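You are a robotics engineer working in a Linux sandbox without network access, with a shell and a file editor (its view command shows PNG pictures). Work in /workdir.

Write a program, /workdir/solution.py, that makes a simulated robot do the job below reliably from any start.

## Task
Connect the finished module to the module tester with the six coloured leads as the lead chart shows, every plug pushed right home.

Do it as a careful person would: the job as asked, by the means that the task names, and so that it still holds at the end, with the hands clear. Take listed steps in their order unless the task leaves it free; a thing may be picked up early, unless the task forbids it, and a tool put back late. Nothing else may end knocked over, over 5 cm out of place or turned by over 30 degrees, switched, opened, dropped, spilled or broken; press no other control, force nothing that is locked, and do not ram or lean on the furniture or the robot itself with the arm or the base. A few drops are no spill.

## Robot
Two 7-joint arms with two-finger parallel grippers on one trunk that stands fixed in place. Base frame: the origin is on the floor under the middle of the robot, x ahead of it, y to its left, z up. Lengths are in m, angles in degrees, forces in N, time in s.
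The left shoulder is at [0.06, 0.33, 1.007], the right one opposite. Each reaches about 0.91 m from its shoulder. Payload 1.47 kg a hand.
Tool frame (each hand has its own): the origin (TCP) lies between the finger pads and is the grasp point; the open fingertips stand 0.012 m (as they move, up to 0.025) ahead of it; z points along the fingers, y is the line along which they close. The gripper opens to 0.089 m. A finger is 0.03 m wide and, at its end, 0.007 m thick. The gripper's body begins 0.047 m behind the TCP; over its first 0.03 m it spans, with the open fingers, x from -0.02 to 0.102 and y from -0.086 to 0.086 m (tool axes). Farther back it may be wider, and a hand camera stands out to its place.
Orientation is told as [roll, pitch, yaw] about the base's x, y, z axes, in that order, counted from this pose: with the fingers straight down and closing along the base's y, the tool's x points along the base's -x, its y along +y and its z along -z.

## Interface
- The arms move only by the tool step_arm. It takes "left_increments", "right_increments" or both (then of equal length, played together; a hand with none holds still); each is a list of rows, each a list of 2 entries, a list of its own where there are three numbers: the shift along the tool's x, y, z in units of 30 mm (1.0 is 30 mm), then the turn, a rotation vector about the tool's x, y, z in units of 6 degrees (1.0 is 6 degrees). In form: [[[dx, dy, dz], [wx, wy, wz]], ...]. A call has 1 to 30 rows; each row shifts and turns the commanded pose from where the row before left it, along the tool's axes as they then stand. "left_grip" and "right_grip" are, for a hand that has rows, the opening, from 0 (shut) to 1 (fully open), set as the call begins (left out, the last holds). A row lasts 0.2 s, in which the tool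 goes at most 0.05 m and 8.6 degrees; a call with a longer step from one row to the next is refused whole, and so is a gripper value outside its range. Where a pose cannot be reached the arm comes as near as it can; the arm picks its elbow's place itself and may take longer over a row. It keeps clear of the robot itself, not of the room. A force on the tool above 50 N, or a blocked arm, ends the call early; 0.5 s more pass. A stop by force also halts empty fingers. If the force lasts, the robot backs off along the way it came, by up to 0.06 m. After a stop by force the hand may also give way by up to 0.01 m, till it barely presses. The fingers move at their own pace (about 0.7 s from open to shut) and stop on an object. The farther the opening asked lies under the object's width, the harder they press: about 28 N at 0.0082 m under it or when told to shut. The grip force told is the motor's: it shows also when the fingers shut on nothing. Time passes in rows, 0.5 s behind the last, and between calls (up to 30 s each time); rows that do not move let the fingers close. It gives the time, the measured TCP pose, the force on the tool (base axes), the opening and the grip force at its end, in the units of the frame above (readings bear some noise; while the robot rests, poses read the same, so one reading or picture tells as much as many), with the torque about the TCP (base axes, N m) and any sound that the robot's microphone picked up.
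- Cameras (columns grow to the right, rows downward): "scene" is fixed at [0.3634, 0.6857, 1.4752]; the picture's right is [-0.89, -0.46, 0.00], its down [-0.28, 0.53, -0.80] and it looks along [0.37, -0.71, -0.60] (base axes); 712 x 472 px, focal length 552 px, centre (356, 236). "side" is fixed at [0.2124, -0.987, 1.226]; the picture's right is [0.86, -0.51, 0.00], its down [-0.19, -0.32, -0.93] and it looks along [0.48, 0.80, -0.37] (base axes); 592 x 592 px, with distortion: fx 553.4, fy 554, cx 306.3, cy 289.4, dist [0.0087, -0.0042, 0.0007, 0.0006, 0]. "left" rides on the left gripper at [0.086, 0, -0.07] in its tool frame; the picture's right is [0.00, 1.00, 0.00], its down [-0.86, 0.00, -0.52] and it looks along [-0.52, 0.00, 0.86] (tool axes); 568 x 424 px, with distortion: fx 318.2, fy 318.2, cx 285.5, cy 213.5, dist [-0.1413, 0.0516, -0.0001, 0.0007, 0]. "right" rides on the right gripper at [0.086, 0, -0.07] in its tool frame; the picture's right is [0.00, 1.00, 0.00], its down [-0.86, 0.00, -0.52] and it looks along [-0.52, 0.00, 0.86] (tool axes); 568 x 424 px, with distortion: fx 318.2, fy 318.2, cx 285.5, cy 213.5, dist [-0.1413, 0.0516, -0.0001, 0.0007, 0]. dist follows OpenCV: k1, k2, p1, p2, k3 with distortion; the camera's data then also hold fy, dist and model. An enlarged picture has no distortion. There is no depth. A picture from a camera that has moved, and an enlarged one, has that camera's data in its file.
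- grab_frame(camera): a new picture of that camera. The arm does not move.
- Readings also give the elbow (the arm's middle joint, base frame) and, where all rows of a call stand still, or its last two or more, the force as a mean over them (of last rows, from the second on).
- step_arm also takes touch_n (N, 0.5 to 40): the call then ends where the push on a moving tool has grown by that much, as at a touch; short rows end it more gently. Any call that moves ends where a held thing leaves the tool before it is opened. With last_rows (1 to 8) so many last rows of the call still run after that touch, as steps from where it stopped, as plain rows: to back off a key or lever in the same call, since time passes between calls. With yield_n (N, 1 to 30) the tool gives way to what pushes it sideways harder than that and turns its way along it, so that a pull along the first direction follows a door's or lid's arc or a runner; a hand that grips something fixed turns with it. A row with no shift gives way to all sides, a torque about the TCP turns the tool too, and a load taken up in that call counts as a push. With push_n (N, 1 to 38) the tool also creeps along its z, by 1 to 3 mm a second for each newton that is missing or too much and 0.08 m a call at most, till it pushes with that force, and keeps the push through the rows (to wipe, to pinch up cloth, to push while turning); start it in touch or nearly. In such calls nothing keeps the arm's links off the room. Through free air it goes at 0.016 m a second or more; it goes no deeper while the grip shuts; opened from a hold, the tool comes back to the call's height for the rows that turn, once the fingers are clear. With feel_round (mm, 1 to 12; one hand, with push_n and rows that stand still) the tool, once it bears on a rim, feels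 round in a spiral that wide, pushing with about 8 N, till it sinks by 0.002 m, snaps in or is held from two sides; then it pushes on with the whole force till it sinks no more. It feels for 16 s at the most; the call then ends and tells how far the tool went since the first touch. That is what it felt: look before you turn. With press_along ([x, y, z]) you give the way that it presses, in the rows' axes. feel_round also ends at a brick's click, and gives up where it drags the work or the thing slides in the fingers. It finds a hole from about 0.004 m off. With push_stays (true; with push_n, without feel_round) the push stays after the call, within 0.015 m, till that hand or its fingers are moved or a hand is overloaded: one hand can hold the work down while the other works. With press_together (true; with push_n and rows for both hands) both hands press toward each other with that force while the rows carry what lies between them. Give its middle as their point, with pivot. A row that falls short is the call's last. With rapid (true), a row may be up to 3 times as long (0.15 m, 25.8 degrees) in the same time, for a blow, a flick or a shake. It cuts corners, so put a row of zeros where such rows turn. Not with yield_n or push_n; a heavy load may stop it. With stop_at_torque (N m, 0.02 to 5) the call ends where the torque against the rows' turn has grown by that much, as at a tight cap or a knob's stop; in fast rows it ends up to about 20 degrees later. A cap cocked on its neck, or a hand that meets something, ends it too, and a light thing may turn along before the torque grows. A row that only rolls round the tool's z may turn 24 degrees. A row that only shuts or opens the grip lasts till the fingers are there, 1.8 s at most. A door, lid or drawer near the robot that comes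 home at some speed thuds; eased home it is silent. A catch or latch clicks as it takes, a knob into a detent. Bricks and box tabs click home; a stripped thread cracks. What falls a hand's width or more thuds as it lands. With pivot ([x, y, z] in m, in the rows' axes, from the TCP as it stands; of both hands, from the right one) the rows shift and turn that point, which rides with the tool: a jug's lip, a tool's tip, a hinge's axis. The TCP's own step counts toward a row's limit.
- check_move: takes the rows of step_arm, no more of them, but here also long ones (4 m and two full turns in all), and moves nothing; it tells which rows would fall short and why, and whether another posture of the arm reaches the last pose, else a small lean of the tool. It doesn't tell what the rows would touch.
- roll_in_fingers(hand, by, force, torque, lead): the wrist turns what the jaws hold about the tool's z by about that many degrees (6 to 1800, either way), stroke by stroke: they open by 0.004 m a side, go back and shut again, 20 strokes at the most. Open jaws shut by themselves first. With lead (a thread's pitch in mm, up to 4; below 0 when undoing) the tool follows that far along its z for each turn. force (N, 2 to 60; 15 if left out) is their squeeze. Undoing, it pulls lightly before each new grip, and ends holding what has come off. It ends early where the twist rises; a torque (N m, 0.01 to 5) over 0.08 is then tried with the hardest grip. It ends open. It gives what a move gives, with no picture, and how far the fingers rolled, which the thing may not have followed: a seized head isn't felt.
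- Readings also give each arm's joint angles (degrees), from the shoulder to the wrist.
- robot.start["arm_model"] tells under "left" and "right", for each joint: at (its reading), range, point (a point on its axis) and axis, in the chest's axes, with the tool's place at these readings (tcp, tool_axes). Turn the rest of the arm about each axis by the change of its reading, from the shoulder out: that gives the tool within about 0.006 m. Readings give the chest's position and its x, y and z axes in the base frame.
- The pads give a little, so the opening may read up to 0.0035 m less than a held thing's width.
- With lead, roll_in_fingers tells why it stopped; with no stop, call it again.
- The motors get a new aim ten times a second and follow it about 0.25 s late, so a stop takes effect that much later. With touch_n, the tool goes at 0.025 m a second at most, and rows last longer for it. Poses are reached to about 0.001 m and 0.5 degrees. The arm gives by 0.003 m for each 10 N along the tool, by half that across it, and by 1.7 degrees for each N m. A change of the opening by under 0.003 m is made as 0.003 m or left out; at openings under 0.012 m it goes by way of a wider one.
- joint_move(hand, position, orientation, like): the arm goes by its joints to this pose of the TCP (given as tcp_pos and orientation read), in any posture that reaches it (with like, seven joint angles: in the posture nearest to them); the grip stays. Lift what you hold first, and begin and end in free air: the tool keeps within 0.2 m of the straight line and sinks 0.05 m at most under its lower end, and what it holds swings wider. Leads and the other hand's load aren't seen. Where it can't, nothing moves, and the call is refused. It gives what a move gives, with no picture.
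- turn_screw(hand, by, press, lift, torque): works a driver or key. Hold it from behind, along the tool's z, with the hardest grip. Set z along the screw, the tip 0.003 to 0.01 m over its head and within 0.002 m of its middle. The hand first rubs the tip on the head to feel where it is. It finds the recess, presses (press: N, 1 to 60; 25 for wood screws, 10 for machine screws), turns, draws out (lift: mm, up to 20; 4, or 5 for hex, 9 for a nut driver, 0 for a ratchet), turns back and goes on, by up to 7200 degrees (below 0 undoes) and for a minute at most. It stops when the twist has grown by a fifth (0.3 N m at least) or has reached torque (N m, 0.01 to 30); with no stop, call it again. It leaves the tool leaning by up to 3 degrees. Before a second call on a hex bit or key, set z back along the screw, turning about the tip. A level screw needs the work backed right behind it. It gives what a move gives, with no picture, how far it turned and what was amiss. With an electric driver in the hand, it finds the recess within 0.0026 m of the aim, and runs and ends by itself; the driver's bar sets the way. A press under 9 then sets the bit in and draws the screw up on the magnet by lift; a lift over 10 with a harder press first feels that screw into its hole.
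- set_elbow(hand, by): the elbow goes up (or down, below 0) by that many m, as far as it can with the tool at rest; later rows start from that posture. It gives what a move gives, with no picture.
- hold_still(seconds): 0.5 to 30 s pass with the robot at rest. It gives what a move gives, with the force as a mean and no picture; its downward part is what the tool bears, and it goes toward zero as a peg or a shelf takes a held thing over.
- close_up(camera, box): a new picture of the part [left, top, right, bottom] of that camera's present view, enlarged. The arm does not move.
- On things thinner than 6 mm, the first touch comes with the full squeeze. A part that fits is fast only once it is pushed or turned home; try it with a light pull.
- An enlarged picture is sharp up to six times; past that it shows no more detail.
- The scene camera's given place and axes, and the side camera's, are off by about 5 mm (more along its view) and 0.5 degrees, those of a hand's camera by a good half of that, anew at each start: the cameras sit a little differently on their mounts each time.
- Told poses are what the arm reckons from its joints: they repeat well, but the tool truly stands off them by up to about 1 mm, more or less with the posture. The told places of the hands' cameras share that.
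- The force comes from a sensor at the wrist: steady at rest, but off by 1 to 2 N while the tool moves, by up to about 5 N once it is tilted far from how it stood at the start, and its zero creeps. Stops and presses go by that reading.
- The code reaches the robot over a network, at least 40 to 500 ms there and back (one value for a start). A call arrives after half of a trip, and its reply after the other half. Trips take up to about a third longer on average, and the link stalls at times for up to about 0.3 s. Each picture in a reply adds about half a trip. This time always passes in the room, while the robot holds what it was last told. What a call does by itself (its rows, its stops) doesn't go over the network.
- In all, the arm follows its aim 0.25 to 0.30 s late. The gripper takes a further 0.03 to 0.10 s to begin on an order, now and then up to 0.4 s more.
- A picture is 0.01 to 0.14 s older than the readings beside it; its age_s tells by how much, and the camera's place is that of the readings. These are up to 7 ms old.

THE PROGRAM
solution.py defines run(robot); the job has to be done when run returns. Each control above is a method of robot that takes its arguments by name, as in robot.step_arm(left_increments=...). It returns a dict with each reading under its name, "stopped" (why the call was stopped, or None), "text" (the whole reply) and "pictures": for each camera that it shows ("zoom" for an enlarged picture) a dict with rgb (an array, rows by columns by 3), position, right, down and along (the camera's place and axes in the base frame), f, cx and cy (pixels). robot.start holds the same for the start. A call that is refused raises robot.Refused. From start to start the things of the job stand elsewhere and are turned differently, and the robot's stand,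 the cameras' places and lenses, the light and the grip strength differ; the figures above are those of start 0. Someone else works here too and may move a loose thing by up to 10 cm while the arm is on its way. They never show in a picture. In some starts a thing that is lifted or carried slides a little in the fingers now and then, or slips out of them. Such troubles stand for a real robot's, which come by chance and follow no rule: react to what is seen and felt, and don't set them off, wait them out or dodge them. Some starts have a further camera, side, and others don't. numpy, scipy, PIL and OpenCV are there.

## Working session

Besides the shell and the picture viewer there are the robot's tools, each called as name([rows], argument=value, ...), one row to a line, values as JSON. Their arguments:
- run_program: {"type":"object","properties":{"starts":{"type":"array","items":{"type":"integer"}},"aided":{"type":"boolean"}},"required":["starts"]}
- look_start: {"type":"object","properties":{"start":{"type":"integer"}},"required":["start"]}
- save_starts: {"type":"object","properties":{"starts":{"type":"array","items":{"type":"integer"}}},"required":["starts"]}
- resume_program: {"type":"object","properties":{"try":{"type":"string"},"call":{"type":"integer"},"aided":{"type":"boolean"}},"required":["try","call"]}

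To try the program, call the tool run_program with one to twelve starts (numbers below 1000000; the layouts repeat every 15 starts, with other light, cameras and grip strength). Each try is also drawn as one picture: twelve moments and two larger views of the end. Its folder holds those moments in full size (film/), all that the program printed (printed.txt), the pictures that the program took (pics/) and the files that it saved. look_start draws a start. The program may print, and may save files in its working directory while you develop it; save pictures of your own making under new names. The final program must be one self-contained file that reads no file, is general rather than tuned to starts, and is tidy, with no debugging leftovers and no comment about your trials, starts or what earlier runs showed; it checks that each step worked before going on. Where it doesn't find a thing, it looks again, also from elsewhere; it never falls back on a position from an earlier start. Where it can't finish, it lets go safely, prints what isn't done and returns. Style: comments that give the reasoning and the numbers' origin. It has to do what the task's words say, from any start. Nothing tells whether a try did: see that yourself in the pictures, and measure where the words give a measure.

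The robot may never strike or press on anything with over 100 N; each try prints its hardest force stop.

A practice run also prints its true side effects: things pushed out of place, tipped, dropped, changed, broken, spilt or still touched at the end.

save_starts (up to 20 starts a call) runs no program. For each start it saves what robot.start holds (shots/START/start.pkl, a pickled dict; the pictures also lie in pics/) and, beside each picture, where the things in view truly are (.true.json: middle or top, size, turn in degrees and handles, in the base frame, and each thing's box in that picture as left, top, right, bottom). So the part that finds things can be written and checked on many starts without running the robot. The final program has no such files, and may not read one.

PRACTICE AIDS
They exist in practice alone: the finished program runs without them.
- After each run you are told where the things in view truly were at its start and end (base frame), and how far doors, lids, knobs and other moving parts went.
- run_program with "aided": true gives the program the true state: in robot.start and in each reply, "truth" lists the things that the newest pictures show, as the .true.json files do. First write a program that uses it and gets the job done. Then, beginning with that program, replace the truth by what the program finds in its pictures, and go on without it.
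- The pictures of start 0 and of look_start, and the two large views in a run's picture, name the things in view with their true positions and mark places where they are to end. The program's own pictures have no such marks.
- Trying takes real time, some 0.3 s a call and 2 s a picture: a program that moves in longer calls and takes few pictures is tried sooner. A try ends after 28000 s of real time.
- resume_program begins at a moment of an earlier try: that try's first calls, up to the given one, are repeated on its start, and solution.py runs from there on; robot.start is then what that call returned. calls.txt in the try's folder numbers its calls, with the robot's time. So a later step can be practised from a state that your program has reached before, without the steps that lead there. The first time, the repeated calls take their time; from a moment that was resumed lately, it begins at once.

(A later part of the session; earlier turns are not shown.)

```bash
cd /workdir && cat src/b_boxes.py src/c_plugs.py
```

```text
# ---------------------------------------------------------------- the module and the tester

class Box:
    """The module or the tester: the middle of its socket row and the way into its sockets."""

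    def __init__(self, kind, middle, yaw):
        self.kind, self.middle, self.yaw = kind, np.asarray(middle), yaw
        self.inward, self.left = heading(yaw), heading(yaw + 90)
        self.sockets = self.middle + np.outer((2.5 - np.arange(6)) * PITCH, self.left)

    def socket(self, label):
        return self.sockets[LABELS[self.kind].index(label)]


def disc(radius, size, cell):
    """A disc with a soft rim, in a square of 2 * size + 1 cells."""
    distance = np.hypot(*np.mgrid[-size:size + 1, -size:size + 1]) * cell
    return np.float32(np.clip((radius - distance) / cell + 0.5, 0, 1))


def peak_offset(before, at, after):
    """Where the parabola through three samples has its top, in samples."""
    return np.clip(0.5 * (after - before) / np.maximum(2 * at - before - after, 1e-9), -1, 1)


def find_rings(view, middle, left, half_width, half_height, cell, reach=0.012, least=0.7):
    """Socket rings in the picture, as points on the upright plane through middle.

    The picture is redrawn on that plane, where each socket is a pale round ring about a dark
    hole. The lowest of the three colour channels makes both fronts dark.
    """
    across, up = np.meshgrid(np.arange(-half_width, half_width, cell), np.arange(-half_height, half_height, cell))
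    plane = middle + across[..., None] * left + up[..., None] * UP
    flat = view.sample(view.project(plane)).min(2)
    size = round(reach / cell)
    ring = cv2.GaussianBlur(disc(RING_RADIUS, size, cell) - disc(HOLE_RADIUS, size, cell), (0, 0), 1.0)
    match = cv2.matchTemplate(flat, ring, cv2.TM_CCOEFF_NORMED)
    peaks = (match > least) & (match == cv2.dilate(match, np.ones((size, size), np.uint8)))
    found = []
    for row, column in np.argwhere(peaks[1:-1, 1:-1]) + 1:
        found.append(plane[row + size, column + size]
                     + cell * peak_offset(*match[row, column - 1:column + 2]) * left
                     + cell * peak_offset(*match[row - 1:row + 2, column]) * UP)
    return np.array(found).reshape(-1, 3)


def spot_box(view, kind, distance):
    """A first estimate of a box from one picture, supposing its front about so far ahead."""
    rings = find_rings(view, np.array([view.at[0] + distance, view.at[1], view.at[2] - 0.15]),
                       heading(90), 0.4, 0.1, 0.001, least=0.6)
    # The row is level: put the rings at one height, and let the known pitch give the scale.
    rays = rings - view.at
    level = rays / -rays[:, 2:]
    ends = [(a, b) for a in level for b in level if a[1] > b[1]]
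    # Shortest first: every second ring of the two boxes together also makes an even row.
    for first, last in sorted(ends, key=lambda pair: np.linalg.norm(pair[0] - pair[1])):
        drop = 5 * PITCH / np.linalg.norm(first - last)
        row = np.linspace(first, last, 6)
        misses = np.linalg.norm(row[:, None] - level, axis=2).min(1) * drop
        box = Box(kind, view.at + row.mean(0) * drop, bearing(first - last) - 90)
        if misses.max() > 0.005 or abs(box.yaw) > 40:
            continue
        between = view.sample(view.project((box.sockets[1:] + box.sockets[:-1])[None] / 2))[0]
        orange = between[:, 0] > 2 * between[:, 2]
        if np.all(orange == (kind == "module")):       # the module's front is orange, the tester's slate
            return box
    return None


def adjust(box, sightings):
    """Fit the box and the camera's offset on its mount to rings seen from several sides.

    Weights: rings are found to about 0.2 pixels, a told pose is good to about 0.3 mm and 0.06
    degrees, and the camera sits within about 3 mm and 0.3 degrees of its told place.
    """
    def misfit(x):
        sockets = Box(box.kind, x[:3], np.degrees(x[3])).sockets
        parts = [x[4:7] / 0.003, x[7:10] / 0.005]
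        for (picture, which, pixels), own in zip(sightings, x[10:].reshape(-1, 6)):
            error = (View(picture, x[4:10] + own).project(sockets[which]) - pixels).ravel() / 0.2
            parts += [error / (1 + (error / 3) ** 2) ** 0.25, own[:3] / 0.0003, own[3:] / 0.001]
        return np.concatenate(parts)

    start = np.r_[box.middle, np.radians(box.yaw), np.zeros(6 + 6 * len(sightings))]
    fit = least_squares(misfit, start, x_scale=0.001)
    if np.sqrt(np.mean(fit.fun ** 2)) > 2:
        raise Trouble(f"the pictures of the {box.kind} do not agree")
    return Box(box.kind, fit.x[:3], np.degrees(fit.x[3])), fit.x[4:10]


def measure_box(arm, kind):
    """Find a box with this arm's camera, then measure it closely and calibrate the camera on it."""
    box = None
    for x, across, height in ((0.50, 0.12, 0.93), (0.46, 0.26, 0.95), (0.46, 0.0, 0.95), (0.53, 0.16, 0.91)):
        arm.must_go(pose([x, across * arm.side, height], 0, 32), opening=WIDE_OPEN, settle=2)
        view = arm.look()
        box = spot_box(view, kind, 0.31) or spot_box(view, kind, 0.25) or spot_box(view, kind, 0.38)
        if box:
            break
    else:
        raise Trouble(f"the {kind} was not found")
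    # Turning the hand about the row shows where the camera sits on it; the row stays in the
    # part of the picture that the fingers leave free.
    sightings = []
    for turn, tilt, back, over in ((0, 30, 0.09, 0.06), (25, 18, 0.06, 0.08), (50, 25, 0.10, 0.085), (5, 5, 0.05, 0.10)):
        yaw = box.yaw + turn * arm.side
        arm.must_go(pose(box.middle - back * heading(yaw) + over * UP, yaw, tilt), settle=3)
        picture = arm.picture()
        view = View(picture, np.zeros(6))
        rings = find_rings(view, box.middle, box.left, 0.13, 0.03, 0.0005, least=0.85)
        gaps = np.linalg.norm(rings[:, None] - box.sockets, axis=2)
        seen, which = np.nonzero(gaps < 0.012)
        if len(seen) >= 3:
            sightings.append((picture, which, view.project(rings[seen])))
    if len(sightings) < 3:
        raise Trouble(f"the {kind}'s sockets were not seen from close by")
    box, arm.camera_offset = adjust(box, sightings)
    return box


# ---------------------------------------------------------------- seeing the plugs

# Tint (log red/green, log blue/green) of the leads, counted from the bench's brown so that a
# camera's colour cast drops out. Black and white share the tint of grey.
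TINTS = {"blue": (-0.65, 0.79), "green": (-0.86, -0.35), "yellow": (0.03, -1.2), "red": (0.85, 0.12)}
GREY_TINT = (-0.14, 0.18)

# The plug's three convex parts, each as (place along the axis, radius): cone, body and pin.
PLUG_PARTS = (((-0.025, 0.0028), (-0.015, 0.0042)),
              ((-0.015, 0.0064), (-0.0141, 0.0074), (0.0145, 0.0074), (0.015, 0.0069)),
              ((0.015, 0.002), (0.028, 0.002), (0.030, 0.0014), (PIN_TIP, 0.0004)))
CELL = 0.001             # of the maps of the bench seen from above


def ramp(value, low, high):
    return np.clip((value - low) / (high - low), 0, 1)


def tint_and_light(rgb):
    logs = np.log(rgb + 5)
    return logs[..., [0, 2]] - logs[..., 1:2], logs.mean(-1)


def colour_maps(view):
    """For the bench and for each lead colour, how much each pixel looks like it (0 to 1)."""
    tint, light = tint_and_light(cv2.GaussianBlur(view.rgb, (0, 0), 0.8))
    calm = tint_and_light(cv2.GaussianBlur(view.rgb, (0, 0), 1.5))[0] - view.bench_tint
    tint = tint - view.bench_tint
    maps = {"bench": ramp(np.linalg.norm(calm, axis=-1), 0.15, 0.09)}
    for colour, own in TINTS.items():
        share = tint @ own / np.dot(own, own)
        aside = np.abs(tint @ (own[1], -own[0])) / np.dot(own, own)
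        least = 0.4 if colour == "blue" else 0.25          # grey lies a quarter of the way to blue
        maps[colour] = ramp(share, least, least + 0.3) * ramp(aside / np.maximum(share, 0.01), 0.55, 0.35)
    # A shadow keeps the bench's tint, so it is not taken for black; light is judged against the bench nearby.
    weight = np.float32(maps["bench"]) + 1e-3
    size = (int(view.focal[0] / 5),) * 2                   # about 50 mm of the bench, enlarged or not
    lit, share = (cv2.blur(cv2.blur(image, size), size) for image in (weight * light, weight))
    light = light - lit / share
    grey = ramp(np.linalg.norm(calm - GREY_TINT, axis=-1), 0.20, 0.12)
    maps["black"] = grey * ramp(light, 0.1, -0.1)
    maps["white"] = grey * ramp(light, 0.1, 0.3)
    return {name: np.float32(image) for name, image in maps.items()}


class Plug:
    """A plug: the middle of its body, and the yaw and the rise (degrees) of the way its pin points."""

    def __init__(self, colour, centre, yaw, rise=0.0):
        self.colour, self.centre, self.yaw, self.rise = colour, np.asarray(centre), yaw, rise
        self.axes = Rotation.from_euler("ZY", [yaw, -rise], degrees=True).as_matrix()
        self.along = self.axes[:, 0]
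        self.tip = self.centre + PIN_TIP * self.along
        self.trust = 1.6         # what a plug that is clearly seen gets
        self.fresh = True        # nothing has been moved since it was seen

    def moved(self, by):
        """Shifted along, across and up its own axes, and turned in yaw and rise."""
        return Plug(self.colour, self.centre + self.axes @ by[:3], self.yaw + by[3], self.rise + by[4])

    def is_near(self, other, distance):
        return np.linalg.norm(self.centre - other.centre) < distance

    def place(self, points):
        return self.centre + points @ self.axes.T


def outline(view, plug):
    """Points on the plug's outline in this view (in the plug's axes), and their outward normals in pixels."""
    angles = np.linspace(0, 2 * np.pi, 32, endpoint=False)
    hulls = []
    for part in PLUG_PARTS:
        points = np.vstack([np.column_stack([np.full(32, s), r * np.cos(angles), r * np.sin(angles)])
                            for s, r in part])
        pixels = np.float32(view.project(plug.place(points)))
        order = cv2.convexHull(pixels, returnPoints=False)[:, 0]
        hulls.append((points[order], pixels[order]))
    rim, normals, parts = [], [], []
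    for part, (points, pixels) in enumerate(hulls):
        others = [other for _, other in hulls if other is not pixels]
        for a, b, p, q in zip(points, np.roll(points, -1, 0), pixels, np.roll(pixels, -1, 0)):
            normal = np.array([q[1] - p[1], p[0] - q[0]]) / np.linalg.norm(q - p)
            normal *= np.sign(normal @ (p - pixels.mean(0)))
            count = max(1, round(np.linalg.norm(b - a) / 0.0015))
            for share in (np.arange(count) + 0.5) / count:
                at = (p + share * (q - p)).tolist()
                if all(cv2.pointPolygonTest(other, at, True) < -2 for other in others):
                    rim.append(a + share * (b - a))
                    normals.append(normal)
                    parts.append(part)
    return np.array(rim), np.array(normals), np.array(parts)


def contrast(view, pixels, normals):
    """How much the colour changes across these pixels."""
    inside, outside = (view.sample(pixels + side * normals, view.soft) for side in (-2, 2))
    return np.linalg.norm(inside - outside, axis=-1) / 2


def slide_plug(view, plug, alongs, acrosses=(0.0,), rises=(0.0,)):
    """Of all these shifts and turns of the plug, the one whose outline meets most edges.

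    The long sides look much the same at any shift, so the parts of the outline that face along
    the plug count most: the shoulders, the front and the pin's tip.
    """
    ahead = view.project(plug.tip) - view.project(plug.centre)
    shifts = np.array([(along, across, 0.0) for along in alongs for across in acrosses]) @ plug.axes.T
    best = []
    for rise in rises:
        turned = plug.moved(np.array([0, 0, 0, 0, rise]))
        rim, normals, _ = outline(view, turned)
        weights = np.abs(normals @ ahead) / np.linalg.norm(ahead) + 0.2
        pixels = view.project(turned.place(rim) + shifts[:, None])
        scores = np.sqrt(np.minimum(contrast(view, pixels, normals), 1.5)) @ weights / weights.sum()
        best.append((scores.max() - 0.002 * abs(rise),         # in doubt, not turned
                     Plug(plug.colour, plug.centre + shifts[scores.argmax()], plug.yaw, turned.rise)))
    return max(best, key=lambda each: each[0])[1]


def find_edges(view, plug, span):
    """Seek the true edge within span (m) of each point of the plug's outline.

    A wide search follows the map of the plug's own colour, which other things' edges cannot
    mislead; the last, narrow one takes the sharpest change of any colour, and includes the pin.
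    """
    rim, normals, parts = outline(view, plug)
    scale = view.focal[0] / ((plug.centre - view.at) @ view.axes[:, 2])      # pixels a metre
    steps = np.linspace(-span, span, 41)
    pixels = view.project(plug.place(rim))
    lines = pixels[:, None] + steps[:, None] * scale * normals[:, None]
    if span > 0.0012:
        gap, own = max(0.0006 * scale, 1.0) * normals[:, None], view.colours[plug.colour]
        strength = (view.sample(lines - gap, own) - view.sample(lines + gap, own)) * (parts < 2)[:, None]
    else:
        strength = contrast(view, lines, normals[:, None])
    best = np.argmax(strength * (1 - 0.4 * (steps / span) ** 2), axis=1)
    each = np.arange(len(rim))
    weights = ramp(strength[each, best], 0.2, 0.6) * (best > 0) * (best < 40)
    return rim, normals / scale, lines[each, best], weights


def fit_plug(views, guess, spread, rough=True):
    """Fit the plug's outline to one or more pictures, from a rough guess or from within 1 mm.

    spread is how far off the guess may be: along, across, up (m), yaw and rise (degrees).
    Gives the plug and the share of its outline that lies on a true edge.
    """
    spread, change = np.array(spread), np.zeros(5)
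    for span in (0.007, 0.005, 0.003, 0.002) * rough + (0.0009, 0.0009):
        edges = [find_edges(view, guess.moved(change * spread), span) for view in views]
        weights = np.concatenate([each[3] for each in edges])

        def misses(x):
            plug = guess.moved(x * spread)
            return np.concatenate([((view.project(plug.place(rim)) - found) * normals).sum(1)
                                   for view, (rim, normals, found, _) in zip(views, edges)])

        def misfit(x):
            # Neighbouring points err together, hence the halved weight; stray edges count ever less.
            error = misses(x) / (span / 4)
            return np.r_[0.5 * weights * np.sign(error) * np.sqrt(np.log1p(error ** 2)), x]

        change = least_squares(misfit, change, max_nfev=12).x
    on_edge = (weights > 0.3) & (np.abs(misses(change)) < 0.0004)
    return guess.moved(change * spread), on_edge.mean()


def place_plug(views, expected, rough_plugs):
    """The best fit to close pictures, from several guesses: a cord may hold a plug's tail up or draw it down."""
    guesses = [p for p in rough_plugs if p.is_near(expected, 0.03)] or [expected]
    # A shiny pin and a cord can look alike, so where two looks disagree on the way round, try both.
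    guesses += [Plug(p.colour, p.centre, p.yaw + 180) for p in guesses if p.along @ expected.along < 0]
    fits = []
    for guess, (rise, raised) in product(guesses, ((0, 0), (-18, 0.005), (14, 0.002))):
        ray = (views[-1].at - guess.centre) / (views[-1].at - guess.centre)[2]
        guess = Plug(guess.colour, guess.centre + raised * ray, guess.yaw, rise)
        fits.append(fit_plug(views, guess, (0.005, 0.004, 0.002 * len(views), 10, 4 * len(views))))
    return max(fits, key=lambda fit: fit[1] - 0.002 * abs(fit[0].rise))


def filling(view, plug):
    """How much of the plug's body shows its colour."""
    along, across = np.meshgrid(np.linspace(-0.012, 0.012, 9), np.linspace(-0.004, 0.004, 5))
    inside = np.stack([along, across, 0 * along], -1)
    return view.sample(view.project(plug.place(inside)), view.colours[plug.colour]).mean()


def patches(angle, *rectangles):
    """A kernel that averages over rectangles (from, to along; from, to across; mm) turned by angle."""
    x, y = np.mgrid[-46:47, -46:47]
    along, across = x * np.cos(angle) + y * np.sin(angle), y * np.cos(angle) - x * np.sin(angle)
    kernel = sum((a <= along) & (along <= b) & (c <= across) & (across <= d) for a, b, c, d in rectangles)
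    return np.float32(kernel / kernel.sum())


class BenchMap:
    """A picture redrawn as the bench seen from above, at the height of a lying plug's axis."""

    def __init__(self, view, hidden, middle, half_size):
        steps = np.arange(-half_size, half_size, CELL)
        self.points = middle + np.stack([*np.meshgrid(steps, steps, indexing="ij"), np.zeros([len(steps)] * 2)], -1)
        pixels = view.project(self.points)
        # Beyond 60 degrees from straight down a plug is too far drawn out to be told by its shape.
        steep = np.linalg.norm(self.points - view.at, axis=-1) < 2 * (view.at[2] - middle[2])
        self.seen = view.sample(pixels, np.float32(~hidden)) * steep
        # The grey floor and the bench's metal rim would pass for black and white: keep to the brown top.
        top = np.uint8(cv2.blur(view.sample(pixels, view.colours["bench"]) * self.seen, (9, 9)) > 0.8)
        if top.any():
            cv2.fillConvexPoly(top, cv2.convexHull(cv2.findNonZero(top)), 1)
        self.maps = {name: view.sample(pixels, image) * self.seen * (top if name in ("black", "white") else 1)
                     for name, image in view.colours.items()}

    def shows(self, plug):
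        """Whether the whole of the plug's place, and the start of its cord, is in view."""
        cells = np.round((plug.centre + np.outer((-0.035, 0, 0.02), plug.along) - self.points[0, 0])[:, :2] / CELL)
        return bool(np.all((0 <= cells) & (cells < len(self.seen))) and self.seen[tuple(np.int32(cells.T))].min() > 0.5)

    def plugs(self, colour):
        """The plugs of one colour that lie here, each with its score; a clear one gets about 1.1.

        A plug is a patch of its colour as large as the body, with bench about it, that ends
        bluntly on the pin's side and runs on as a cord on the other.
        """
        own = self.maps[colour]
        solid = cv2.blur(own, (9, 9)) > 0.6                # cords are too thin to pass this
        cut = np.pad(np.stack([own, self.maps["bench"], self.seen]), ((0, 0), (46, 46), (46, 46)))
        solid &= cv2.blur(self.maps["bench"], (51, 51)) > 0.2
        rows, columns = np.nonzero(solid[::2, ::2])
        if len(rows) == 0:
            return []
        windows = np.lib.stride_tricks.sliding_window_view(cut, (93, 93), (1, 2))
        scores = []
        for first in range(0, len(rows), 200):
            near = windows[:, 2 * rows[first:first + 200], 2 * columns[first:first + 200]].reshape(3, -1, 93 * 93)
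            (body, left, right, nose, cord), (*_, bench), (shown, *_) = (
                np.moveaxis((layer @ kernels).reshape(len(layer), 36, -1), -1, 0)
                for layer, kernels in zip(near, (PLUG_KERNELS, BENCH_KERNELS, SEEN_KERNELS)))
            score = body - 0.3 * (left + right) - 0.7 * nose + 0.4 * np.minimum(cord, 0.4)
            scores.append(score * (body > 0.55) * (bench > 0.3) * (shown > 0.85))
        scores = np.vstack(scores)
        found = []
        for k in np.argsort(-scores.max(1)):
            centre = self.points[2 * rows[k], 2 * columns[k]]
            if scores[k].max() < 0.7:
                break
            if all(abs((centre - p.centre) @ p.axes[:, 1]) > 0.014 or abs((centre - p.centre) @ p.along) > 0.048
                   for _, p in found):
                found.append((scores[k].max(), Plug(colour, centre, wrap(10.0 * scores[k].argmax()))))
        return found

    def lies_over(self, upper, lower):
        """The area (cells) in which one lead's cord fills a gap in the other's."""
        top, under = (np.uint8(self.maps[colour] > 0.4) for colour in (upper, lower))
        bridged = cv2.morphologyEx(under, cv2.MORPH_CLOSE, np.uint8(disc(7, 7, 1) > 0.5))
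        return int((bridged & top & ~under).sum())


def kernels(*zones):
    """For each of 36 yaws, one flat averaging kernel a zone."""
    return np.column_stack([patches(np.radians(10 * k), *zone).ravel() for k in range(36) for zone in zones])


PLUG_KERNELS = kernels([(-14, 14, -6, 6)], [(-14, 14, 11, 16)], [(-14, 14, -16, -11)],
                       [(21, 30, -8, -4), (21, 30, 4, 8), (36, 44, -4, 4)], [(-44, -20, -4, 4)])
BENCH_KERNELS = kernels([(-25, 25, 12, 22), (-25, 25, -22, -12)])
SEEN_KERNELS = kernels([(-30, 25, -8, 8)])
```

```bash
cd /workdir && cat src/d_plan.py
```

```text
# ---------------------------------------------------------------- planning the moves

FINGERTIP, FINGER_HALF, FINGER_THICK = 0.0248, 0.015, 0.007   # nearly shut: ahead of the TCP; half width
LOOK_OPENING = 0.045     # wide enough to see a plug between the fingers
CARRY_HEIGHT = 0.075     # of a carried plug over the bench: it clears the seated ones by 15 mm
TRAVEL_HEIGHT = 0.19     # of the empty hand's TCP: its fingertips clear the module by 45 mm
HOVER = 0.06             # the fingertips wait so far over a plug for the last look

# Where the fingers may take a plug -> its thickness there. "rear" leaves the body's front free to go
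# into a socket; "cone" and "pin" serve where something lies or stands too near the body.
HOLDS = {"rear": 2 * PLUG_RADIUS, "body": 2 * PLUG_RADIUS, "cone": 0.007, "pin": 0.004}


def hand_hull(opening):
    """Points on the hand (tool frame), from its outline in front and side pictures.

    Each part is a row of cross sections: x from, x to, half width, z.
    """
    half = opening / 2
    parts = (((-0.015, 0.015, half + 0.007, FINGERTIP), (-0.015, 0.015, half + 0.014, 0.017),
              (-0.016, 0.016, half + 0.018, -0.022)),                                              # fingers
             ((-0.008, 0.008, half + 0.018, -0.022), (-0.008, 0.008, 0.053 + 0.44 * opening, -0.043),
              (-0.008, 0.008, 0.052, -0.072)),                                                     # knuckles
             ((-0.022, 0.03, 0.048, -0.047), (-0.036, 0.036, 0.052, -0.085),
              (-0.04, 0.04, 0.046, -0.15), (-0.06, 0.06, 0.06, -0.3)),                             # body, wrist
             ((-0.057, -0.03, 0.018, -0.087), (-0.057, -0.03, 0.018, -0.13)),                      # front block
             ((0.07, 0.112, 0.022, -0.062), (0.03, 0.112, 0.022, -0.1)))                           # camera
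    sections = np.vstack([np.linspace(a, b, 5) for part in parts for a, b in zip(part, part[1:])])
    return np.array([(x, y * width, z) for first, last, width, z in sections
                     for x in np.linspace(first, last, 3) for y in (-1, 0, 1)])


class Station:
    """The things that stand fixed: the bench's top, the two boxes, the chart, and the seated plugs."""

    def __init__(self, module, tester):
        self.boxes = {"module": module, "tester": tester}
        self.top = (module.middle[2] + tester.middle[2]) / 2 - SOCKET_HEIGHT
        self.gap = (module.sockets[-1] + tester.sockets[0]) / 2
        # Plugs travel along this x: a carried pin stays clear of the seated plugs' ends.
        self.lane = min(module.sockets[:, 0].min(), tester.sockets[:, 0].min()) - 0.085
        self.seated = set()      # of (colour, kind of box)
        # Each solid: a point on the socket axis' height, a yaw, and its extent (inward, left, up) from there.
        self.fixed = [(tester.middle, tester.yaw, (0, -0.118, -0.045), (0.205, 0.118, 0.047)),
                      (module.middle, module.yaw, (0, -0.118, -0.045), (0.04, 0.118, 0.04)),
                      (module.middle, module.yaw, (0.04, -0.115, -0.045), (0.25, 0.115, 0.073)),
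                      (self.gap, 0.0, (0.28, -0.26, -0.045), (0.4, 0.26, 0.45))]

    def home(self, colour, kind):
        """The plug as it sits when pushed right home: its body's front against the socket."""
        box = self.boxes[kind]
        return Plug(colour, box.socket(CHART[colour][kind == "tester"]) - BODY_HALF * box.inward, box.yaw)

    def solids(self):
        plugs = [self.home(*end) for end in self.seated]
        return self.fixed + [(p.centre, p.yaw, (-0.03, -0.008, -0.008), (BODY_HALF, 0.008, 0.008)) for p in plugs]

    def clearance(self, points):
        gaps = []
        for origin, yaw, low, high in self.solids():
            local = (points - origin) @ np.column_stack([heading(yaw), heading(yaw + 90), UP])
            gaps.append(np.linalg.norm(np.maximum(np.maximum(low - local, local - high), 0), axis=-1).min())
        return min(gaps)

    def room(self, path, hull):
        """The least clearance of the hull's points (tool frame) as the hand follows the path."""
        poses = np.vstack([path[0], *[np.linspace(a, b, 7)[1:] for a, b in zip(path, path[1:])]])
        return self.clearance(np.vstack([each[:3] + hull @ axes_of(each).T for each in poses]))

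    def hidden(self, view, arm):
        """The pixels that show a solid or a finger, and so not the bench."""
        mask = np.zeros(view.rgb.shape[:2], np.uint8)
        shapes = [origin + np.array(list(product(*zip(low, high)))) @ np.array([heading(yaw), heading(yaw + 90), UP])
                  for origin, yaw, low, high in self.solids()]
        half = arm.read("width") / 2
        tip = FINGERTIP - 0.013 * (half / 0.0445) ** 2       # the fingers draw back as they open
        for side in (-1, 1):
            finger = np.array([(x, side * (half + y), z) for x in (-0.016, 0.016)
                               for y, z in ((0, tip), (0.014, tip), (0, -0.05), (0.045, -0.05))])
            shapes.append(arm.aim[:3] + finger @ axes_of(arm.aim).T)
        for corners in shapes:
            if np.all((corners - view.at) @ view.axes[:, 2] > 0.01):
                cv2.fillConvexPoly(mask, cv2.convexHull(np.int32(view.project(corners))), 1)
        return cv2.dilate(mask, np.ones((5, 5), np.uint8)) > 0

    def resting_places(self, colour):
        """Where a plug may be laid down, its pin toward the boxes: before the sockets, the gap and the ends.

        At 75 mm from the fronts the knuckles stay clear however the cord swings the plug round. It
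        must not lie under the cord of a seated plug, nor where its own lead's will be.
        """
        module, tester = self.boxes.values()
        row = np.array([self.gap] + [box.middle + side * k * PITCH * box.left
                                     for box, side in ((module, 1), (tester, -1)) for k in np.arange(-2.5, 6)])
        taken = [self.home(*end).centre for end in self.seated | {(colour, kind) for kind in self.boxes}]
        return [Plug(colour, [row[abs(row[:, 1] - y) < 0.06, 0].min() - 0.075, y, self.top + PLUG_RADIUS], 0.0)
                for y in row[:, 1] if all(abs(y - other[1]) > 0.025 for other in taken)]


class Grip:
    """A way to take a plug and to bring it to a goal.

    backward: the hand faces against the pin, which lets it tilt far and so reach far.
    tilt: counted from the plug, whose cord may hold its tail up or down.
    lean: about the plug's axis, to keep the knuckles off a box that stands beside the plug.
    """

    def __init__(self, arm, plug, hold, backward, tilt, lean):
        self.arm, self.plug, self.hold, self.backward, self.tilt, self.lean = arm, plug, hold, backward, tilt, lean
        self.thickness = HOLDS[hold]
        self.opening = max(self.thickness + 0.005, 0.012)
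        self.yaw = arm.wound(plug.yaw + 180 * backward, plug.centre)
        # The fingers go down until their lowest corner meets the bench, so far past the plug's axis:
        slant, slope = np.radians(abs(lean)), np.radians(max(abs(tilt), 1))
        depth = (PLUG_RADIUS - (self.opening / 2 + FINGER_THICK) * np.sin(slant)) / np.cos(slant)
        # The plug's middle lies so far from that corner, toward the pad's other corner:
        sign = 1 if tilt >= 0 else -1
        if hold == "rear":       # the body's front stands 6 mm out of the fingers
            ahead = 2 * FINGER_HALF * np.cos(slope) - BODY_HALF + 0.006
        elif hold == "body":     # the stretch where the pads touch the body is centred on it
            overlap = max(depth, 0.002)
            ahead = (min(overlap / np.tan(slope), 2 * FINGER_HALF) - overlap * np.tan(slope)) / 2
        else:                    # the pads pass 4 mm from the body's end
            ahead = FINGER_HALF + sign * (1 if backward == (hold == "pin") else -1) * (FINGER_HALF + BODY_HALF + 0.004)
        self.held = (np.array([sign * FINGER_HALF, 0, FINGERTIP])      # the plug's middle in the tool frame
                     + np.array([sign * ahead, 0, depth]) @ axes_of(pose(np.zeros(3), 0, tilt)))
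        turn = Rotation.from_matrix(plug.axes) * Rotation.from_euler("ZXY", [180 * backward, lean, -tilt], degrees=True)
        axes = turn.as_matrix() @ FINGERS_DOWN
        self.grasp = pose_from(plug.centre - axes @ self.held, turn, self.yaw)
        down = axes[2, 1] * axes[:, 1] - UP                            # the steepest way along the pads
        self.down = down / np.linalg.norm(down)
        self.hover = shifted(self.grasp, -HOVER * self.down)

    def note(self, plug):
        """Take over how this plug sits in the hand as it stands."""
        axes = axes_of(self.arm.aim)
        self.held = (plug.centre - self.arm.aim[:3]) @ axes
        x, _, z = (-1 if self.backward else 1) * plug.along @ axes
        self.tilt = np.degrees(np.arctan2(z, -x))

    def hand_for(self, centre, yaw, tilt, lean=0.0):
        """The hand's pose that puts the held plug's middle at centre."""
        turned = pose(np.zeros(3), yaw, tilt, lean)
        return shifted(turned, centre - axes_of(turned) @ self.held)

    def hand_at(self, goal, shift=0.0):
        return self.hand_for(goal.centre + shift, self.yaw + wrap(goal.yaw - self.plug.yaw), self.tilt)

    def hull(self):
        """The shut hand with the plug in it."""
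        along = heading(180 * self.backward) @ axes_of(pose(np.zeros(3), 0, self.tilt))
        return np.vstack([hand_hull(self.thickness), self.held + np.outer([-0.025, BODY_HALF, PIN_TIP], along)])

    def is_clear(self, station, neighbours, margin):
        """Whether the hand gets down to the plug without meeting a solid or landing on another loose plug."""
        half = self.opening / 2 + FINGER_THICK
        tips = np.array([(x, y, FINGERTIP) for x in np.linspace(-FINGER_HALF, FINGER_HALF, 7)
                         for y in np.linspace(-half, half, 7)]) @ axes_of(self.grasp).T + self.grasp[:3]
        bodies = [other.centre + s * other.along for other in neighbours for s in np.linspace(-0.012, 0.009, 6)]
        return (all(np.linalg.norm((tips - point)[:, :2], axis=1).min() > 0.004 + margin for point in bodies)
                and station.room([self.hover, self.grasp], hand_hull(self.opening)) > margin
                and station.room([self.hover], hand_hull(LOOK_OPENING)) > margin)

    def side_view(self, station):
        """A pose that looks at the plug as the hover does, but from round its axis; None if there is no room."""
        for lean in sorted((self.lean + more for more in (24, -24)), key=abs) + [self.lean + 14, self.lean - 14]:
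            other = Grip(self.arm, self.plug, self.hold, self.backward, self.tilt, lean)
            at = shifted(other.hover, -0.02 * other.down)
            if self.arm.reaches(at) and station.room([at, self.hover], hand_hull(LOOK_OPENING)) > 0.003:
                return at
        return None

    def carry(self, station, goal):
        """The way from the grasp to the goal, or None: up as the fingers came, back to the lane, along it, and on."""
        height = station.top + CARRY_HEIGHT
        raised = self.plug.centre + self.down * (height - self.plug.centre[2]) / self.down[2]
        back = max((goal.centre[0] - station.lane) / goal.along[0], 0.095 if self.hold == "rear" else 0.0)
        lift = (height - goal.centre[2]) * UP
        over = self.hand_at(goal, lift - back * goal.along)
        if self.hold == "rear":
            over[4] -= 18                    # the pin dips, so that the camera sees the plug against the bench
            end = [over, self.hand_at(goal, -0.036 * goal.along), self.hand_at(goal)]
        else:
            end = [over, self.hand_at(goal, lift), self.hand_at(goal)]
        # On a long way the plug leads its cord along the lane; else the cord's stiff loop would be
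        # pushed over the bench's edge and draw the other plug after it.
        way = goal.centre[1] - raised[1]
        turn = wrap(75 * np.sign(way) - self.plug.yaw)
        leads = self.hold != "rear" and abs(way) > 0.15 and abs(turn) < 125
        for share in (1.0, 0.6, 0.3) * int(leads) + (0.0,):
            path = [shifted(self.grasp, raised - self.plug.centre)]
            if share or raised[0] > station.lane + 0.03:
                stops = [raised[1]] + [goal.centre[1] - 0.07 * np.sign(way)] * bool(share)
                path += [self.hand_for([station.lane, y, height], self.yaw + share * turn, self.tilt, lean)
                         for y, lean in zip(stops, (self.lean, 0.0))]
            path += end
            if (all(self.arm.reaches(at) and abs(self.arm.wound(at[3], at[:3]) - at[3]) < 1 for at in path)
                    and station.room(path[:-1], self.hull()) > 0.005
                    and station.room(path[-2:], hand_hull(self.opening)) > 0.002):
                return path
        return None


def grips(station, arms, plug, holds, neighbours=(), margin=0.004):
    """The grips that are in reach and clear of everything, the firmest first."""
    forward, backward = (10, 0, -10, 20), (0, 10, -10, -20, -30, -40, -50)
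    found = []
    for arm, hold in product(arms, holds):
        if hold == "rear":
            ways, leans = [(False, tilt) for tilt in (4, 10, 16)], (0, 7)
        else:
            ways = [(turned, tilt) for turned, tilts in enumerate((forward, backward)) for tilt in tilts
                    if hold == "body" or abs(tilt) <= 10]
            leans = (0, 7, 12, 16, 20, 23, 26, 29)
        for turned, tilt in ways:
            options = (Grip(arm, plug, hold, bool(turned), tilt, side * lean) for lean in leans for side in (1, -1))
            found += islice((g for g in options if arm.reaches(g.grasp) and arm.reaches(g.hover)
                             and g.is_clear(station, neighbours, margin)), 1)
    # Only a hand that faces backward can turn a plug's pin toward the middle as far as it likes.
    return sorted(found, key=lambda g: 2 * abs(g.lean) + 0.3 * abs(g.tilt) - 15 * g.backward
                  + 60 * (g.hold in ("cone", "pin")) + 20 * abs(g.arm.shoulder[1] - plug.centre[1]))
```

```bash
cd /workdir && sed -n 1,420p src/e_job.py
```

```text
# ---------------------------------------------------------------- the job

KINDS = ("module", "tester")
SLACK = 0.38             # two plugs of a lead may be so far apart without pulling; the cord is 0.42 m long
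SNAG = 7                 # N: well over a dragged lead's pull, under the 9 that unseat a plug
FEEL = 10                # N: brings a pin two thirds of the way in, and does not twist the plug if the pin misses
PUSHES = (21, 26)        # N: a plug snaps home at about 16, and slides in the fingers from about 30
OUT = 0.0015             # a plug that stands out more is not home; before it snaps it stands out 3 mm or more


class Job:
    def __init__(self, robot):
        self.arms = [Arm(robot, "left"), Arm(robot, "right")]
        self.station = None
        self.loose = {colour: [] for colour in CHART}        # the plugs on the bench, as last seen
        self.last_seen = {}                                  # colour -> where to look first for a lost plug
        self.doubted = []                                    # what passed for a plug from afar, but not from close by
        self.failures = Counter()                            # (hold, backward) -> failed tries since a plug last moved
        self.done = set()                                    # the (colour, kind of box) that were seen right home

    # ------------------------------------------------------------ getting about

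    def route(self, arm, target):
        """An empty hand's way to a pose; large turns are made over the bench's front, where the wrist is free."""
        if np.linalg.norm((target - arm.aim)[:3]) < 0.04 and np.abs(target - arm.aim)[3:].max() < 15:
            return [target]
        start, over = (arm.drawn_in(shifted(at, max(self.station.top + TRAVEL_HEIGHT - at[2], 0) * UP))
                       for at in (arm.aim, target))
        if abs(target[3] - start[3]) < 40:
            return [start, over, target]
        front = [np.r_[min(at[0], self.station.lane + 0.05), at[1:]] for at in (start, over)]
        return [start, *front, over, target]

    def park(self, arm):
        """Out of the other arm's way, and back into the known posture, from which the arm drifts as it works."""
        for nudge in ((0, 0, 0), (-0.04, 0, 0.04), (0, 0.06 * arm.side, 0.04), (-0.06, 0.06 * arm.side, 0.06)):
            if arm.parked:
                return
            if any(nudge):
                arm.go(shifted(arm.aim, nudge))
            arm.go(*self.route(arm, arm.park_pose))
            # A move by the joints may sink by 50 mm, so it has to begin well over the boxes.
            if arm.aim[2] > self.station.top + TRAVEL_HEIGHT + 0.02:
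                with suppress(Trouble):
                    arm.reset_posture()
            if not arm.parked: log('  NOTE park', nudge, arm.aim, arm.read('joint angles'), arm.reply['stopped'])
        if not arm.parked:
            raise Trouble(f"the {arm.name} arm cannot be parked")

    def give_room(self, arm=None):
        for other in self.arms:
            if other is not arm:
                self.park(other)

    def go_to(self, arm, target, opening):
        """Bring an empty hand to a pose; if its posture does not allow that, once more from the known one."""
        self.give_room(arm)
        if not arm.go(*self.route(arm, target), opening=opening, settle=2):
            log('  NOTE go_to', arm.aim, target, arm.read('joint angles'), arm.reply['stopped'])
            self.park(arm)
            arm.must_go(*self.route(arm, target), opening=opening, settle=2)

    # ------------------------------------------------------------ looking

    def set_up(self):
        for arm in self.arms:
            arm.reset_posture()
        boxes = []
        for arm, kind in zip(self.arms, KINDS):
            box = measure_box(arm, kind)
            boxes.append(box)
            # Most of what lies right before a box is bare bench.
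            back, across = np.meshgrid(np.arange(0.02, 0.12, 0.004), np.arange(-0.1, 0.1, 0.004))
            arm.must_go(pose(box.middle - 0.12 * box.inward + 0.16 * UP, box.yaw, 0), settle=1)
            view = arm.look()
            patch = box.middle - back[..., None] * box.inward + across[..., None] * box.left - SOCKET_HEIGHT * UP
            arm.bench_tint = np.median(tint_and_light(view.sample(view.project(patch)))[0], axis=(0, 1))
            arm.must_go(arm.park_pose)
            arm.reset_posture()
        self.station = Station(*boxes)

    def bench_map(self, arm, view, middle, half_size):
        middle = np.array([*middle[:2], self.station.top + PLUG_RADIUS])
        return BenchMap(view, self.station.hidden(view, arm), middle, half_size)

    def survey(self, place, turn=0):
        """Look down on a part of the bench, and note the loose plugs there."""
        # The arm on that side does it, but near the middle one that is already out will do.
        arm = min(self.arms, key=lambda arm: abs(place[1] - arm.shoulder[1]) + 0.25 * arm.parked)
        yaw = bearing(place - arm.shoulder) + turn * arm.side
        self.go_to(arm, arm.drawn_in(pose([*(place - 0.08 * heading(yaw))[:2], self.station.top + 0.24], yaw, 8)), WIDE_OPEN)
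        view = arm.look()
        bench = self.bench_map(arm, view, place, 0.2)
        for colour in filter(self.open_ends, CHART):
            seen = [p for p in self.loose[colour] if not bench.shows(p)]
            for score, rough in bench.plugs(colour):
                plug, quality = fit_plug([view], rough, (0.006, 0.004, 0.0005, 12, 2))
                plug.trust = score + quality / 2 - 0.4 * any(plug.is_near(p, 0.015) for p in self.doubted)
                log('  seen', colour, plug.centre, round(plug.yaw), round(score, 2), round(quality, 2), true(plug))
                if plug.trust > 1.1 and bench.shows(plug) and self.station.clearance(plug.centre) > 0.004:
                    seen = [p for p in seen if not plug.is_near(p, 0.014)] + [plug]
            self.loose[colour] = sorted(seen, key=lambda p: -p.trust - 0.3 * p.fresh)[:len(self.open_ends(colour))]
        return bench

    def places_to_search(self):
        """Views that between them cover the bench before and beside the boxes."""
        module, tester = self.station.boxes.values()
        return [box.middle + inward * box.inward + side * across * box.left
                for box, side in ((module, 1), (tester, -1))
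                for inward, across in ((-0.09, -0.03), (-0.03, 0.24), (0.17, 0.24))]

    def find(self, colour):
        """The lead's loose plugs; if some are missing, look where they should be, then all over, from two sides."""
        near = self.last_seen.get(colour, self.station.gap)
        places = [near] + sorted(self.places_to_search(), key=lambda place: np.linalg.norm(place - near))
        for turn, place in product((0, 50), places):
            if len(self.loose[colour]) == len(self.open_ends(colour)):
                break
            self.survey(place, turn)
        return self.loose[colour]

    def look_closely(self, grip):
        """From two sides, which shows how high it lies and how it is tilted: the plug as it lies now, or None."""
        arm, expected = grip.arm, grip.plug
        side = grip.side_view(self.station)
        views = []
        if side is not None and arm.can_follow([*self.route(arm, side), grip.hover]):
            self.go_to(arm, side, LOOK_OPENING)
            views.append(arm.look_at(expected.centre, 0.06))
            arm.must_go(grip.hover, settle=2)
        else:
            self.go_to(arm, grip.hover, LOOK_OPENING)
        views.append(arm.look_at(expected.centre, 0.06))
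        bench = self.bench_map(arm, views[-1], expected.centre, 0.06)
        plug, quality = place_plug(views, expected, [p for _, p in bench.plugs(expected.colour)])
        log('  hover', len(views), 'q', round(quality, 2), 'moved', (plug.centre - expected.centre) @ expected.axes * 1000, round(wrap(plug.yaw - expected.yaw)), 'rise', round(plug.rise, 1), 'z', round((plug.centre[2] - self.station.top) * 1000, 1), true(plug))
        draw(views, plug, 'hover', expected, [p for _, p in bench.plugs(expected.colour)])
        return plug if quality > 0.5 and filling(views[-1], plug) > 0.35 else None

    def check_hold(self, grip):
        """Measure how the plug now sits in the fingers, and correct the grip by it."""
        arm = grip.arm
        expected = Plug(grip.plug.colour, arm.aim[:3] + axes_of(arm.aim) @ grip.held, arm.aim[3], arm.aim[4] - grip.tilt)
        view = arm.look_at(expected.centre, 0.04)
        plug = slide_plug(view, expected, np.arange(-0.008, 0.008, 0.0003), rises=range(-21, 22, 3))
        plug, quality = fit_plug([view], plug, (0.002, 0.0007, 0.001, 0.7, 3), rough=False)
        slid = (plug.centre - expected.centre) @ expected.axes
        log('  in hand', slid * 1000, 'rise', round(plug.rise - expected.rise, 1), 'yaw', round(plug.yaw - expected.yaw, 1), 'q', round(quality, 2), arm.read('width'), true(plug))
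        draw([view], plug, 'hand', expected)
        if quality < 0.4 or slid[0] < -0.004 or abs(plug.rise - expected.rise) > 12:
            raise Trouble(f"the {plug.colour} plug sits badly in the fingers")
        grip.note(plug)

    def check_socket(self, arm, colour, kind):
        """Find the socket's hole between the fingers, and give the plug's home as this posture of the arm has it."""
        box, home = self.station.boxes[kind], self.station.home(colour, kind)
        socket = home.centre + BODY_HALF * home.along
        view = arm.look_at(socket, 0.04)
        rays = find_rings(view, socket, box.left, 0.018, 0.016, 0.0003, reach=0.006, least=0.75) - view.at
        offsets = view.at + rays * (socket[2] - view.at[2]) / rays[:, 2:] - socket
        draw([view], home, 'socket', home)
        log('  socket', offsets @ home.axes * 1000)
        if len(offsets) != 1:
            return home
        if np.linalg.norm(offsets[0]) > 0.004:               # more than the arm errs: the box has slid
            self.station.boxes[kind] = Box(kind, box.middle + offsets[0], box.yaw)
            return self.station.home(colour, kind)
        return home.moved(np.array([0, offsets[0] @ box.left, 0, 0, 0]))

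    def gap_at(self, arm, home):
        """How far a plug stands out from home; None if it is not in its socket.

        The hand is turned aside, so that its camera looks down nearly along the box's front.
        """
        target = arm.drawn_in(pose(home.centre + 0.12 * UP, home.yaw + 60 * arm.side, 0))
        if np.linalg.norm((target - arm.aim)[:3]) < 0.1 and arm.aim[2] > target[2] - 0.01:
            arm.must_go(target, opening=LOOK_OPENING, settle=2)
        else:
            self.go_to(arm, target, LOOK_OPENING)
        view = arm.look_at(home.centre, 0.05)
        plug = slide_plug(view, home, np.arange(-0.016, 0.004, 0.0004), acrosses=np.arange(-0.003, 0.0031, 0.0005))
        plug, quality = fit_plug([view], plug, (0.001, 0.001, 0.0005, 1.5, 1.5), rough=False)
        gap = (home.centre - plug.centre) @ home.along
        log('  seat', home.colour, 'gap', round(gap * 1000, 2), 'q', round(quality, 2), 'fill', round(filling(view, plug), 2), true(plug))
        draw([view], plug, 'seat', home)
        return gap if quality > 0.45 and filling(view, plug) > 0.3 else None

    # ------------------------------------------------------------ handling

    def neighbours(self, plug):
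        return [other for other in chain(*self.loose.values()) if other is not plug]

    def take(self, grip):
        """From the hover: go down until the fingertips are past the plug's axis or meet the bench, and grip."""
        arm = grip.arm
        arm.must_go(grip.hover, opening=grip.opening)
        arm.must_go(shifted(grip.grasp, -0.024 * grip.down), settle=1)
        if arm.go(shifted(grip.grasp, -0.004 * grip.down), step=0.004, touch_n=3):
            arm.go(shifted(grip.grasp, 0.001 * grip.down), step=0.001, touch_n=2)
        short = (grip.grasp - arm.aim)[:3] @ grip.down
        arm.go(shifted(arm.aim, -0.0005 * grip.down))
        # The pads give a little; a cord caught with the plug would add 4 mm.
        if short < 0.0065 and -0.003 < arm.grip(0.0) - grip.thickness < 0.0015:
            log('  took: short', round(short * 1000, 1), arm.read('width'))
            grip.note(grip.plug)
            return
        log('  missed: short', round(short * 1000, 1), arm.read('width'))
        arm.grip(grip.opening + 0.003)
        arm.go(grip.hover)
        raise Trouble(f"the {grip.plug.colour} plug was not gripped cleanly")

    def pick_up(self, grip, goal):
        """Go over the plug, look again, and take it. Gives the grip as it was made."""
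        arm, colour = grip.arm, grip.plug.colour
        plug = self.look_closely(grip)
        self.loose[colour].remove(grip.plug)
        if plug is None or not plug.is_near(grip.plug, 0.025):
            # If one plug has moved, the other may have too.
            self.loose[colour] = []
            self.doubted += [grip.plug] * (plug is None)
            raise Trouble(f"the {colour} plug is not where it was seen")
        self.loose[colour].append(plug)
        self.failures[grip.hold, grip.backward] += 1         # until the plug is in the hand
        options = grips(self.station, [arm], plug, [grip.hold], self.neighbours(plug), margin=0.002)
        for other in sorted(options, key=lambda other: abs(other.tilt - grip.tilt) + 2 * abs(other.lean)):
            path = other.backward == grip.backward and abs(other.yaw - grip.yaw) < 45 and other.carry(self.station, goal)
            if (path and self.station.room([arm.aim, other.hover], hand_hull(LOOK_OPENING)) > 0.002
                    and arm.can_follow([other.hover, other.grasp, *path])):
                self.take(other)
                self.loose[colour].remove(plug)
                self.failures.clear()
                other.path = path
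                return other
        raise Trouble(f"the {colour} plug needs another grip")

    def carry(self, grip, *path, **options):
        arm = grip.arm
        if not arm.go(*path, touch_n=SNAG, **options):
            raise Trouble(f"the {grip.plug.colour} plug did not get there ({arm.reply['stopped'] or 'out of reach'})")
        if arm.read("width") < 0.65 * grip.thickness:
            raise Trouble(f"the {grip.plug.colour} plug slipped out of the fingers")

    def lay_down(self, grip, goal):
        """Lower the held plug onto the bench, let go and draw the hand up."""
        arm = grip.arm
        down = grip.hand_at(goal)
        if arm.go(shifted(down, 0.012 * UP), touch_n=SNAG / 2):
            arm.go(shifted(down, -0.001 * UP), step=0.002, touch_n=2)
        log('  laid', round((arm.aim - down)[2] * 1000, 1), bool(arm.reply['stopped']))
        arm.grip(grip.opening + 0.004)
        arm.go(shifted(arm.aim, HOVER * UP))
        self.loose[goal.colour].append(goal)

    def press(self, grip, home, force, rows, **options):
        """Push along the socket's axis. Gives how far the plug is still from home, by the hand's place."""
        arm = grip.arm
        arm.send([arm.aim] * rows, push_n=force, press_along=(home.along @ axes_of(arm.aim)).tolist(), **options)
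        short = (grip.hand_at(home) - arm.aim)[:3] @ home.axes
        log(f'  press {force}: short', short * 1000, extra(arm.reply), np.array(arm.read('ft_force')) @ home.axes)
        return short[0]

    def push_home(self, grip, home):
        """With the pin in its hole: push until the plug snaps home, ease off, let go and draw the fingers up."""
        arm = grip.arm
        for force in PUSHES:
            self.press(grip, home, force, 12)
            if "heard: snap" in arm.reply["text"]:
                break
        self.press(grip, home, 1, 8)         # else the arm, which has given by 10 mm, would spring forward
        arm.grip(grip.opening + 0.002)
        back = shifted(arm.aim, -0.002 * home.along)
        arm.must_go(back, shifted(back, 0.03 * UP), step=0.015)
        arm.go(arm.drawn_in(pose([*arm.aim[:2], home.centre[2] + 0.12], arm.aim[3], 5)))

    def plug_in(self, grip, kind):
        arm, colour = grip.arm, grip.plug.colour
        pin = PIN_TIP - BODY_HALF
        self.carry(grip, *grip.path[:-2], settle=2)
        self.check_hold(grip)
        home = self.station.home(colour, kind)
        self.carry(grip, grip.hand_at(home, -(pin + 0.02) * home.along), settle=2)
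        home = self.check_socket(arm, colour, kind)
        self.carry(grip, grip.hand_at(home, -(pin + 0.003) * home.along), step=0.004, settle=2)
        short = self.press(grip, home, FEEL, 3, feel_round=4)
        if DEBUG: draw([arm.look_at(home.centre, 0.04)], Plug(home.colour, arm.aim[:3] + axes_of(arm.aim) @ grip.held, home.yaw), 'felt')
        if short > 0.0105:                   # a pin that bears on the front is 16 mm short
            arm.go(shifted(arm.aim, -0.03 * home.along), step=0.003, touch_n=2 * SNAG)
            raise Trouble(f"the {colour} plug did not go into the {kind}")
        self.station.seated.add((colour, kind))
        self.push_home(grip, home)

    def make_sure(self, arm, colour, kind):
        """Look at a plug in its socket, and push it again as long as it stands out."""
        self.done.discard((colour, kind))
        for tries_left in (2, 1, 0):
            home = self.station.home(colour, kind)
            gap = self.gap_at(arm, home)
            if gap is not None and gap < OUT:
                self.done.add((colour, kind))
                return
            self.station.seated.discard((colour, kind))
            if gap is None:
                self.last_seen[colour] = home.centre - 0.06 * home.along
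                raise Trouble(f"the {colour} plug is not in the {kind}")
            options = grips(self.station, [arm], home.moved(np.array([-gap, 0, 0, 0, 0])), ["rear"], margin=0.002)
            self.station.seated.add((colour, kind))
            if not (options and tries_left):
                raise Trouble(f"the {colour} plug is not right home in the {kind}")
            self.go_to(arm, options[0].hover, options[0].opening)
            self.take(options[0])
            self.push_home(options[0], home)

    def let_go(self, grip):
        """After a mishap: lay down what the hand may still hold, in the lane if it is before a box, and get clear."""
        arm = grip.arm
        centre = arm.aim[:3] + axes_of(arm.aim) @ grip.held
        if self.station.clearance(centre) < 0.06 and centre[0] < self.station.lane + 0.12:
            centre[0] = self.station.lane
        centre[0] = max(centre[0], self.station.lane)
        goal = Plug(grip.plug.colour, [*centre[:2], self.station.top + PLUG_RADIUS], grip.plug.yaw + arm.aim[3] - grip.yaw)
        if arm.read("width") > 0.003:
            arm.go(grip.hand_at(goal, (centre[2] - goal.centre[2]) * UP), touch_n=2 * SNAG)
            self.lay_down(grip, goal)
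        self.loose[goal.colour] = []
        self.last_seen[goal.colour] = goal.centre

    def move(self, plug, goals, kind=None):
        """Bring a plug to the first of the goals that an arm can manage: into a socket, if kind is given.

        Tells whether there was such a goal.
        """
        colour = plug.colour
        self.last_seen[colour] = plug.centre
        if not plug.fresh:                   # forget it, so that it is looked for before anything is planned
            self.loose[colour].remove(plug)
            return True
        found = grips(self.station, self.arms, plug, ["rear"] if kind else ["body", "cone", "pin"], self.neighbours(plug))
        found = sorted((g for g in found if self.failures[g.hold, g.backward] < 2),
                       key=lambda g: self.failures[g.hold, g.backward])
        ways = ((grip, goal, path) for goal in goals for grip in found if (path := grip.carry(self.station, goal)))
        for grip, goal, path in islice(ways, 12):
            arm = grip.arm
            self.give_room(arm)
            if arm.can_follow([*self.route(arm, grip.hover), grip.grasp, *path]):
                break
            log('  cannot', arm.name, grip.backward, grip.tilt, grip.lean, round(grip.yaw))
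        else:
            return False
        log(f"@{max(a.reply['clock'] for a in self.arms):.0f}s", plug.colour, plug.centre[:2], round(plug.yaw), '->', kind or goal.centre[:2], arm.name, grip.hold, 'back' if grip.backward else 'fwd', grip.tilt, grip.lean)
        grip = self.pick_up(grip, goal)
        # Cords are springy and brush each other, so any plug may shift from here on.
        for other in chain(*self.loose.values()):
            other.fresh = False
        for other in self.loose[colour]:
            pull = other.centre - goal.centre
            if np.linalg.norm(pull) > SLACK:     # it will be dragged along
                other.centre, other.trust = goal.centre + pull * SLACK / np.linalg.norm(pull), 1.2
        try:
            if kind:
                self.plug_in(grip, kind)
            else:
                self.carry(grip, *grip.path[:-1])
                goal.fresh = False
                self.lay_down(grip, goal)
        except Trouble:
            if (colour, kind) not in self.station.seated:
                self.let_go(grip)
            raise
        if kind:
            self.make_sure(arm, colour, kind)
        self.park(arm)
        return True

    # ------------------------------------------------------------ what to do next

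    def open_ends(self, colour):
        return [kind for kind in KINDS if (colour, kind) not in self.station.seated]

    def ends(self, colour):
        """Which loose plug goes to which box: the left one to the module, so that the cord gets no loop."""
        plugs, kinds = list(self.find(colour)), self.open_ends(colour)
        if len(plugs) < len(kinds):
            raise Stuck(f"a plug of the {colour} lead was not found")
        if len(plugs) == 2:
            a, b = plugs
            side_by_side = a.is_near(b, 0.1) and a.along @ b.along > 0.7
            plugs.sort(key=lambda p: -p.centre @ (a.axes[:, 1] if side_by_side else heading(90)))
        return dict(zip(kinds, plugs))

    def free_places(self, plug, wanted):
        """Resting places clear of all loose plugs, the nearest to the wanted y first."""
        places = [place for place in self.station.resting_places(plug.colour)
                  if not any(place.is_near(other, 0.045) for other in self.neighbours(plug))
                  and (not place.is_near(plug, 0.02) or place.along @ plug.along < 0.95)]
        return sorted(places, key=lambda place: abs(place.centre[1] - wanted))

    def clear_the_way(self, colour):
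        """Move other leads' plugs out from where this lead's cord will lie. Tells whether it moved one."""
        left, right = (self.station.home(colour, kind).centre for kind in KINDS)
        for other in CHART:
            if other == colour or len(self.open_ends(other)) < 2 or not any(
                    right[1] - 0.045 < p.centre[1] < left[1] + 0.045 and p.centre[0] < left[0] for p in self.loose[other]):
                continue
            ends = self.ends(other)
            side = np.sign(np.mean([p.centre[1] for p in ends.values()]) - (left[1] + right[1]) / 2)
            edge = left[1] + 0.07 if side > 0 else right[1] - 0.07
            # The end that belongs on that side goes first, and farthest.
            for kind, plug in sorted(ends.items(), key=lambda end: side * KINDS.index(end[0])):
                wanted = side * max(side * self.station.home(other, kind).centre[1] - 0.04, side * edge)
                places = [place for place in self.free_places(plug, wanted) if side * (place.centre[1] - edge) > 0]
                if side * (wanted - plug.centre[1]) > 0.025 and self.move(plug, places):
                    return True
        return False

    def advance(self, colour):
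        """Make one move toward connecting a lead."""
        ends = self.ends(colour)
        homes = {kind: self.station.home(colour, kind) for kind in ends}
```

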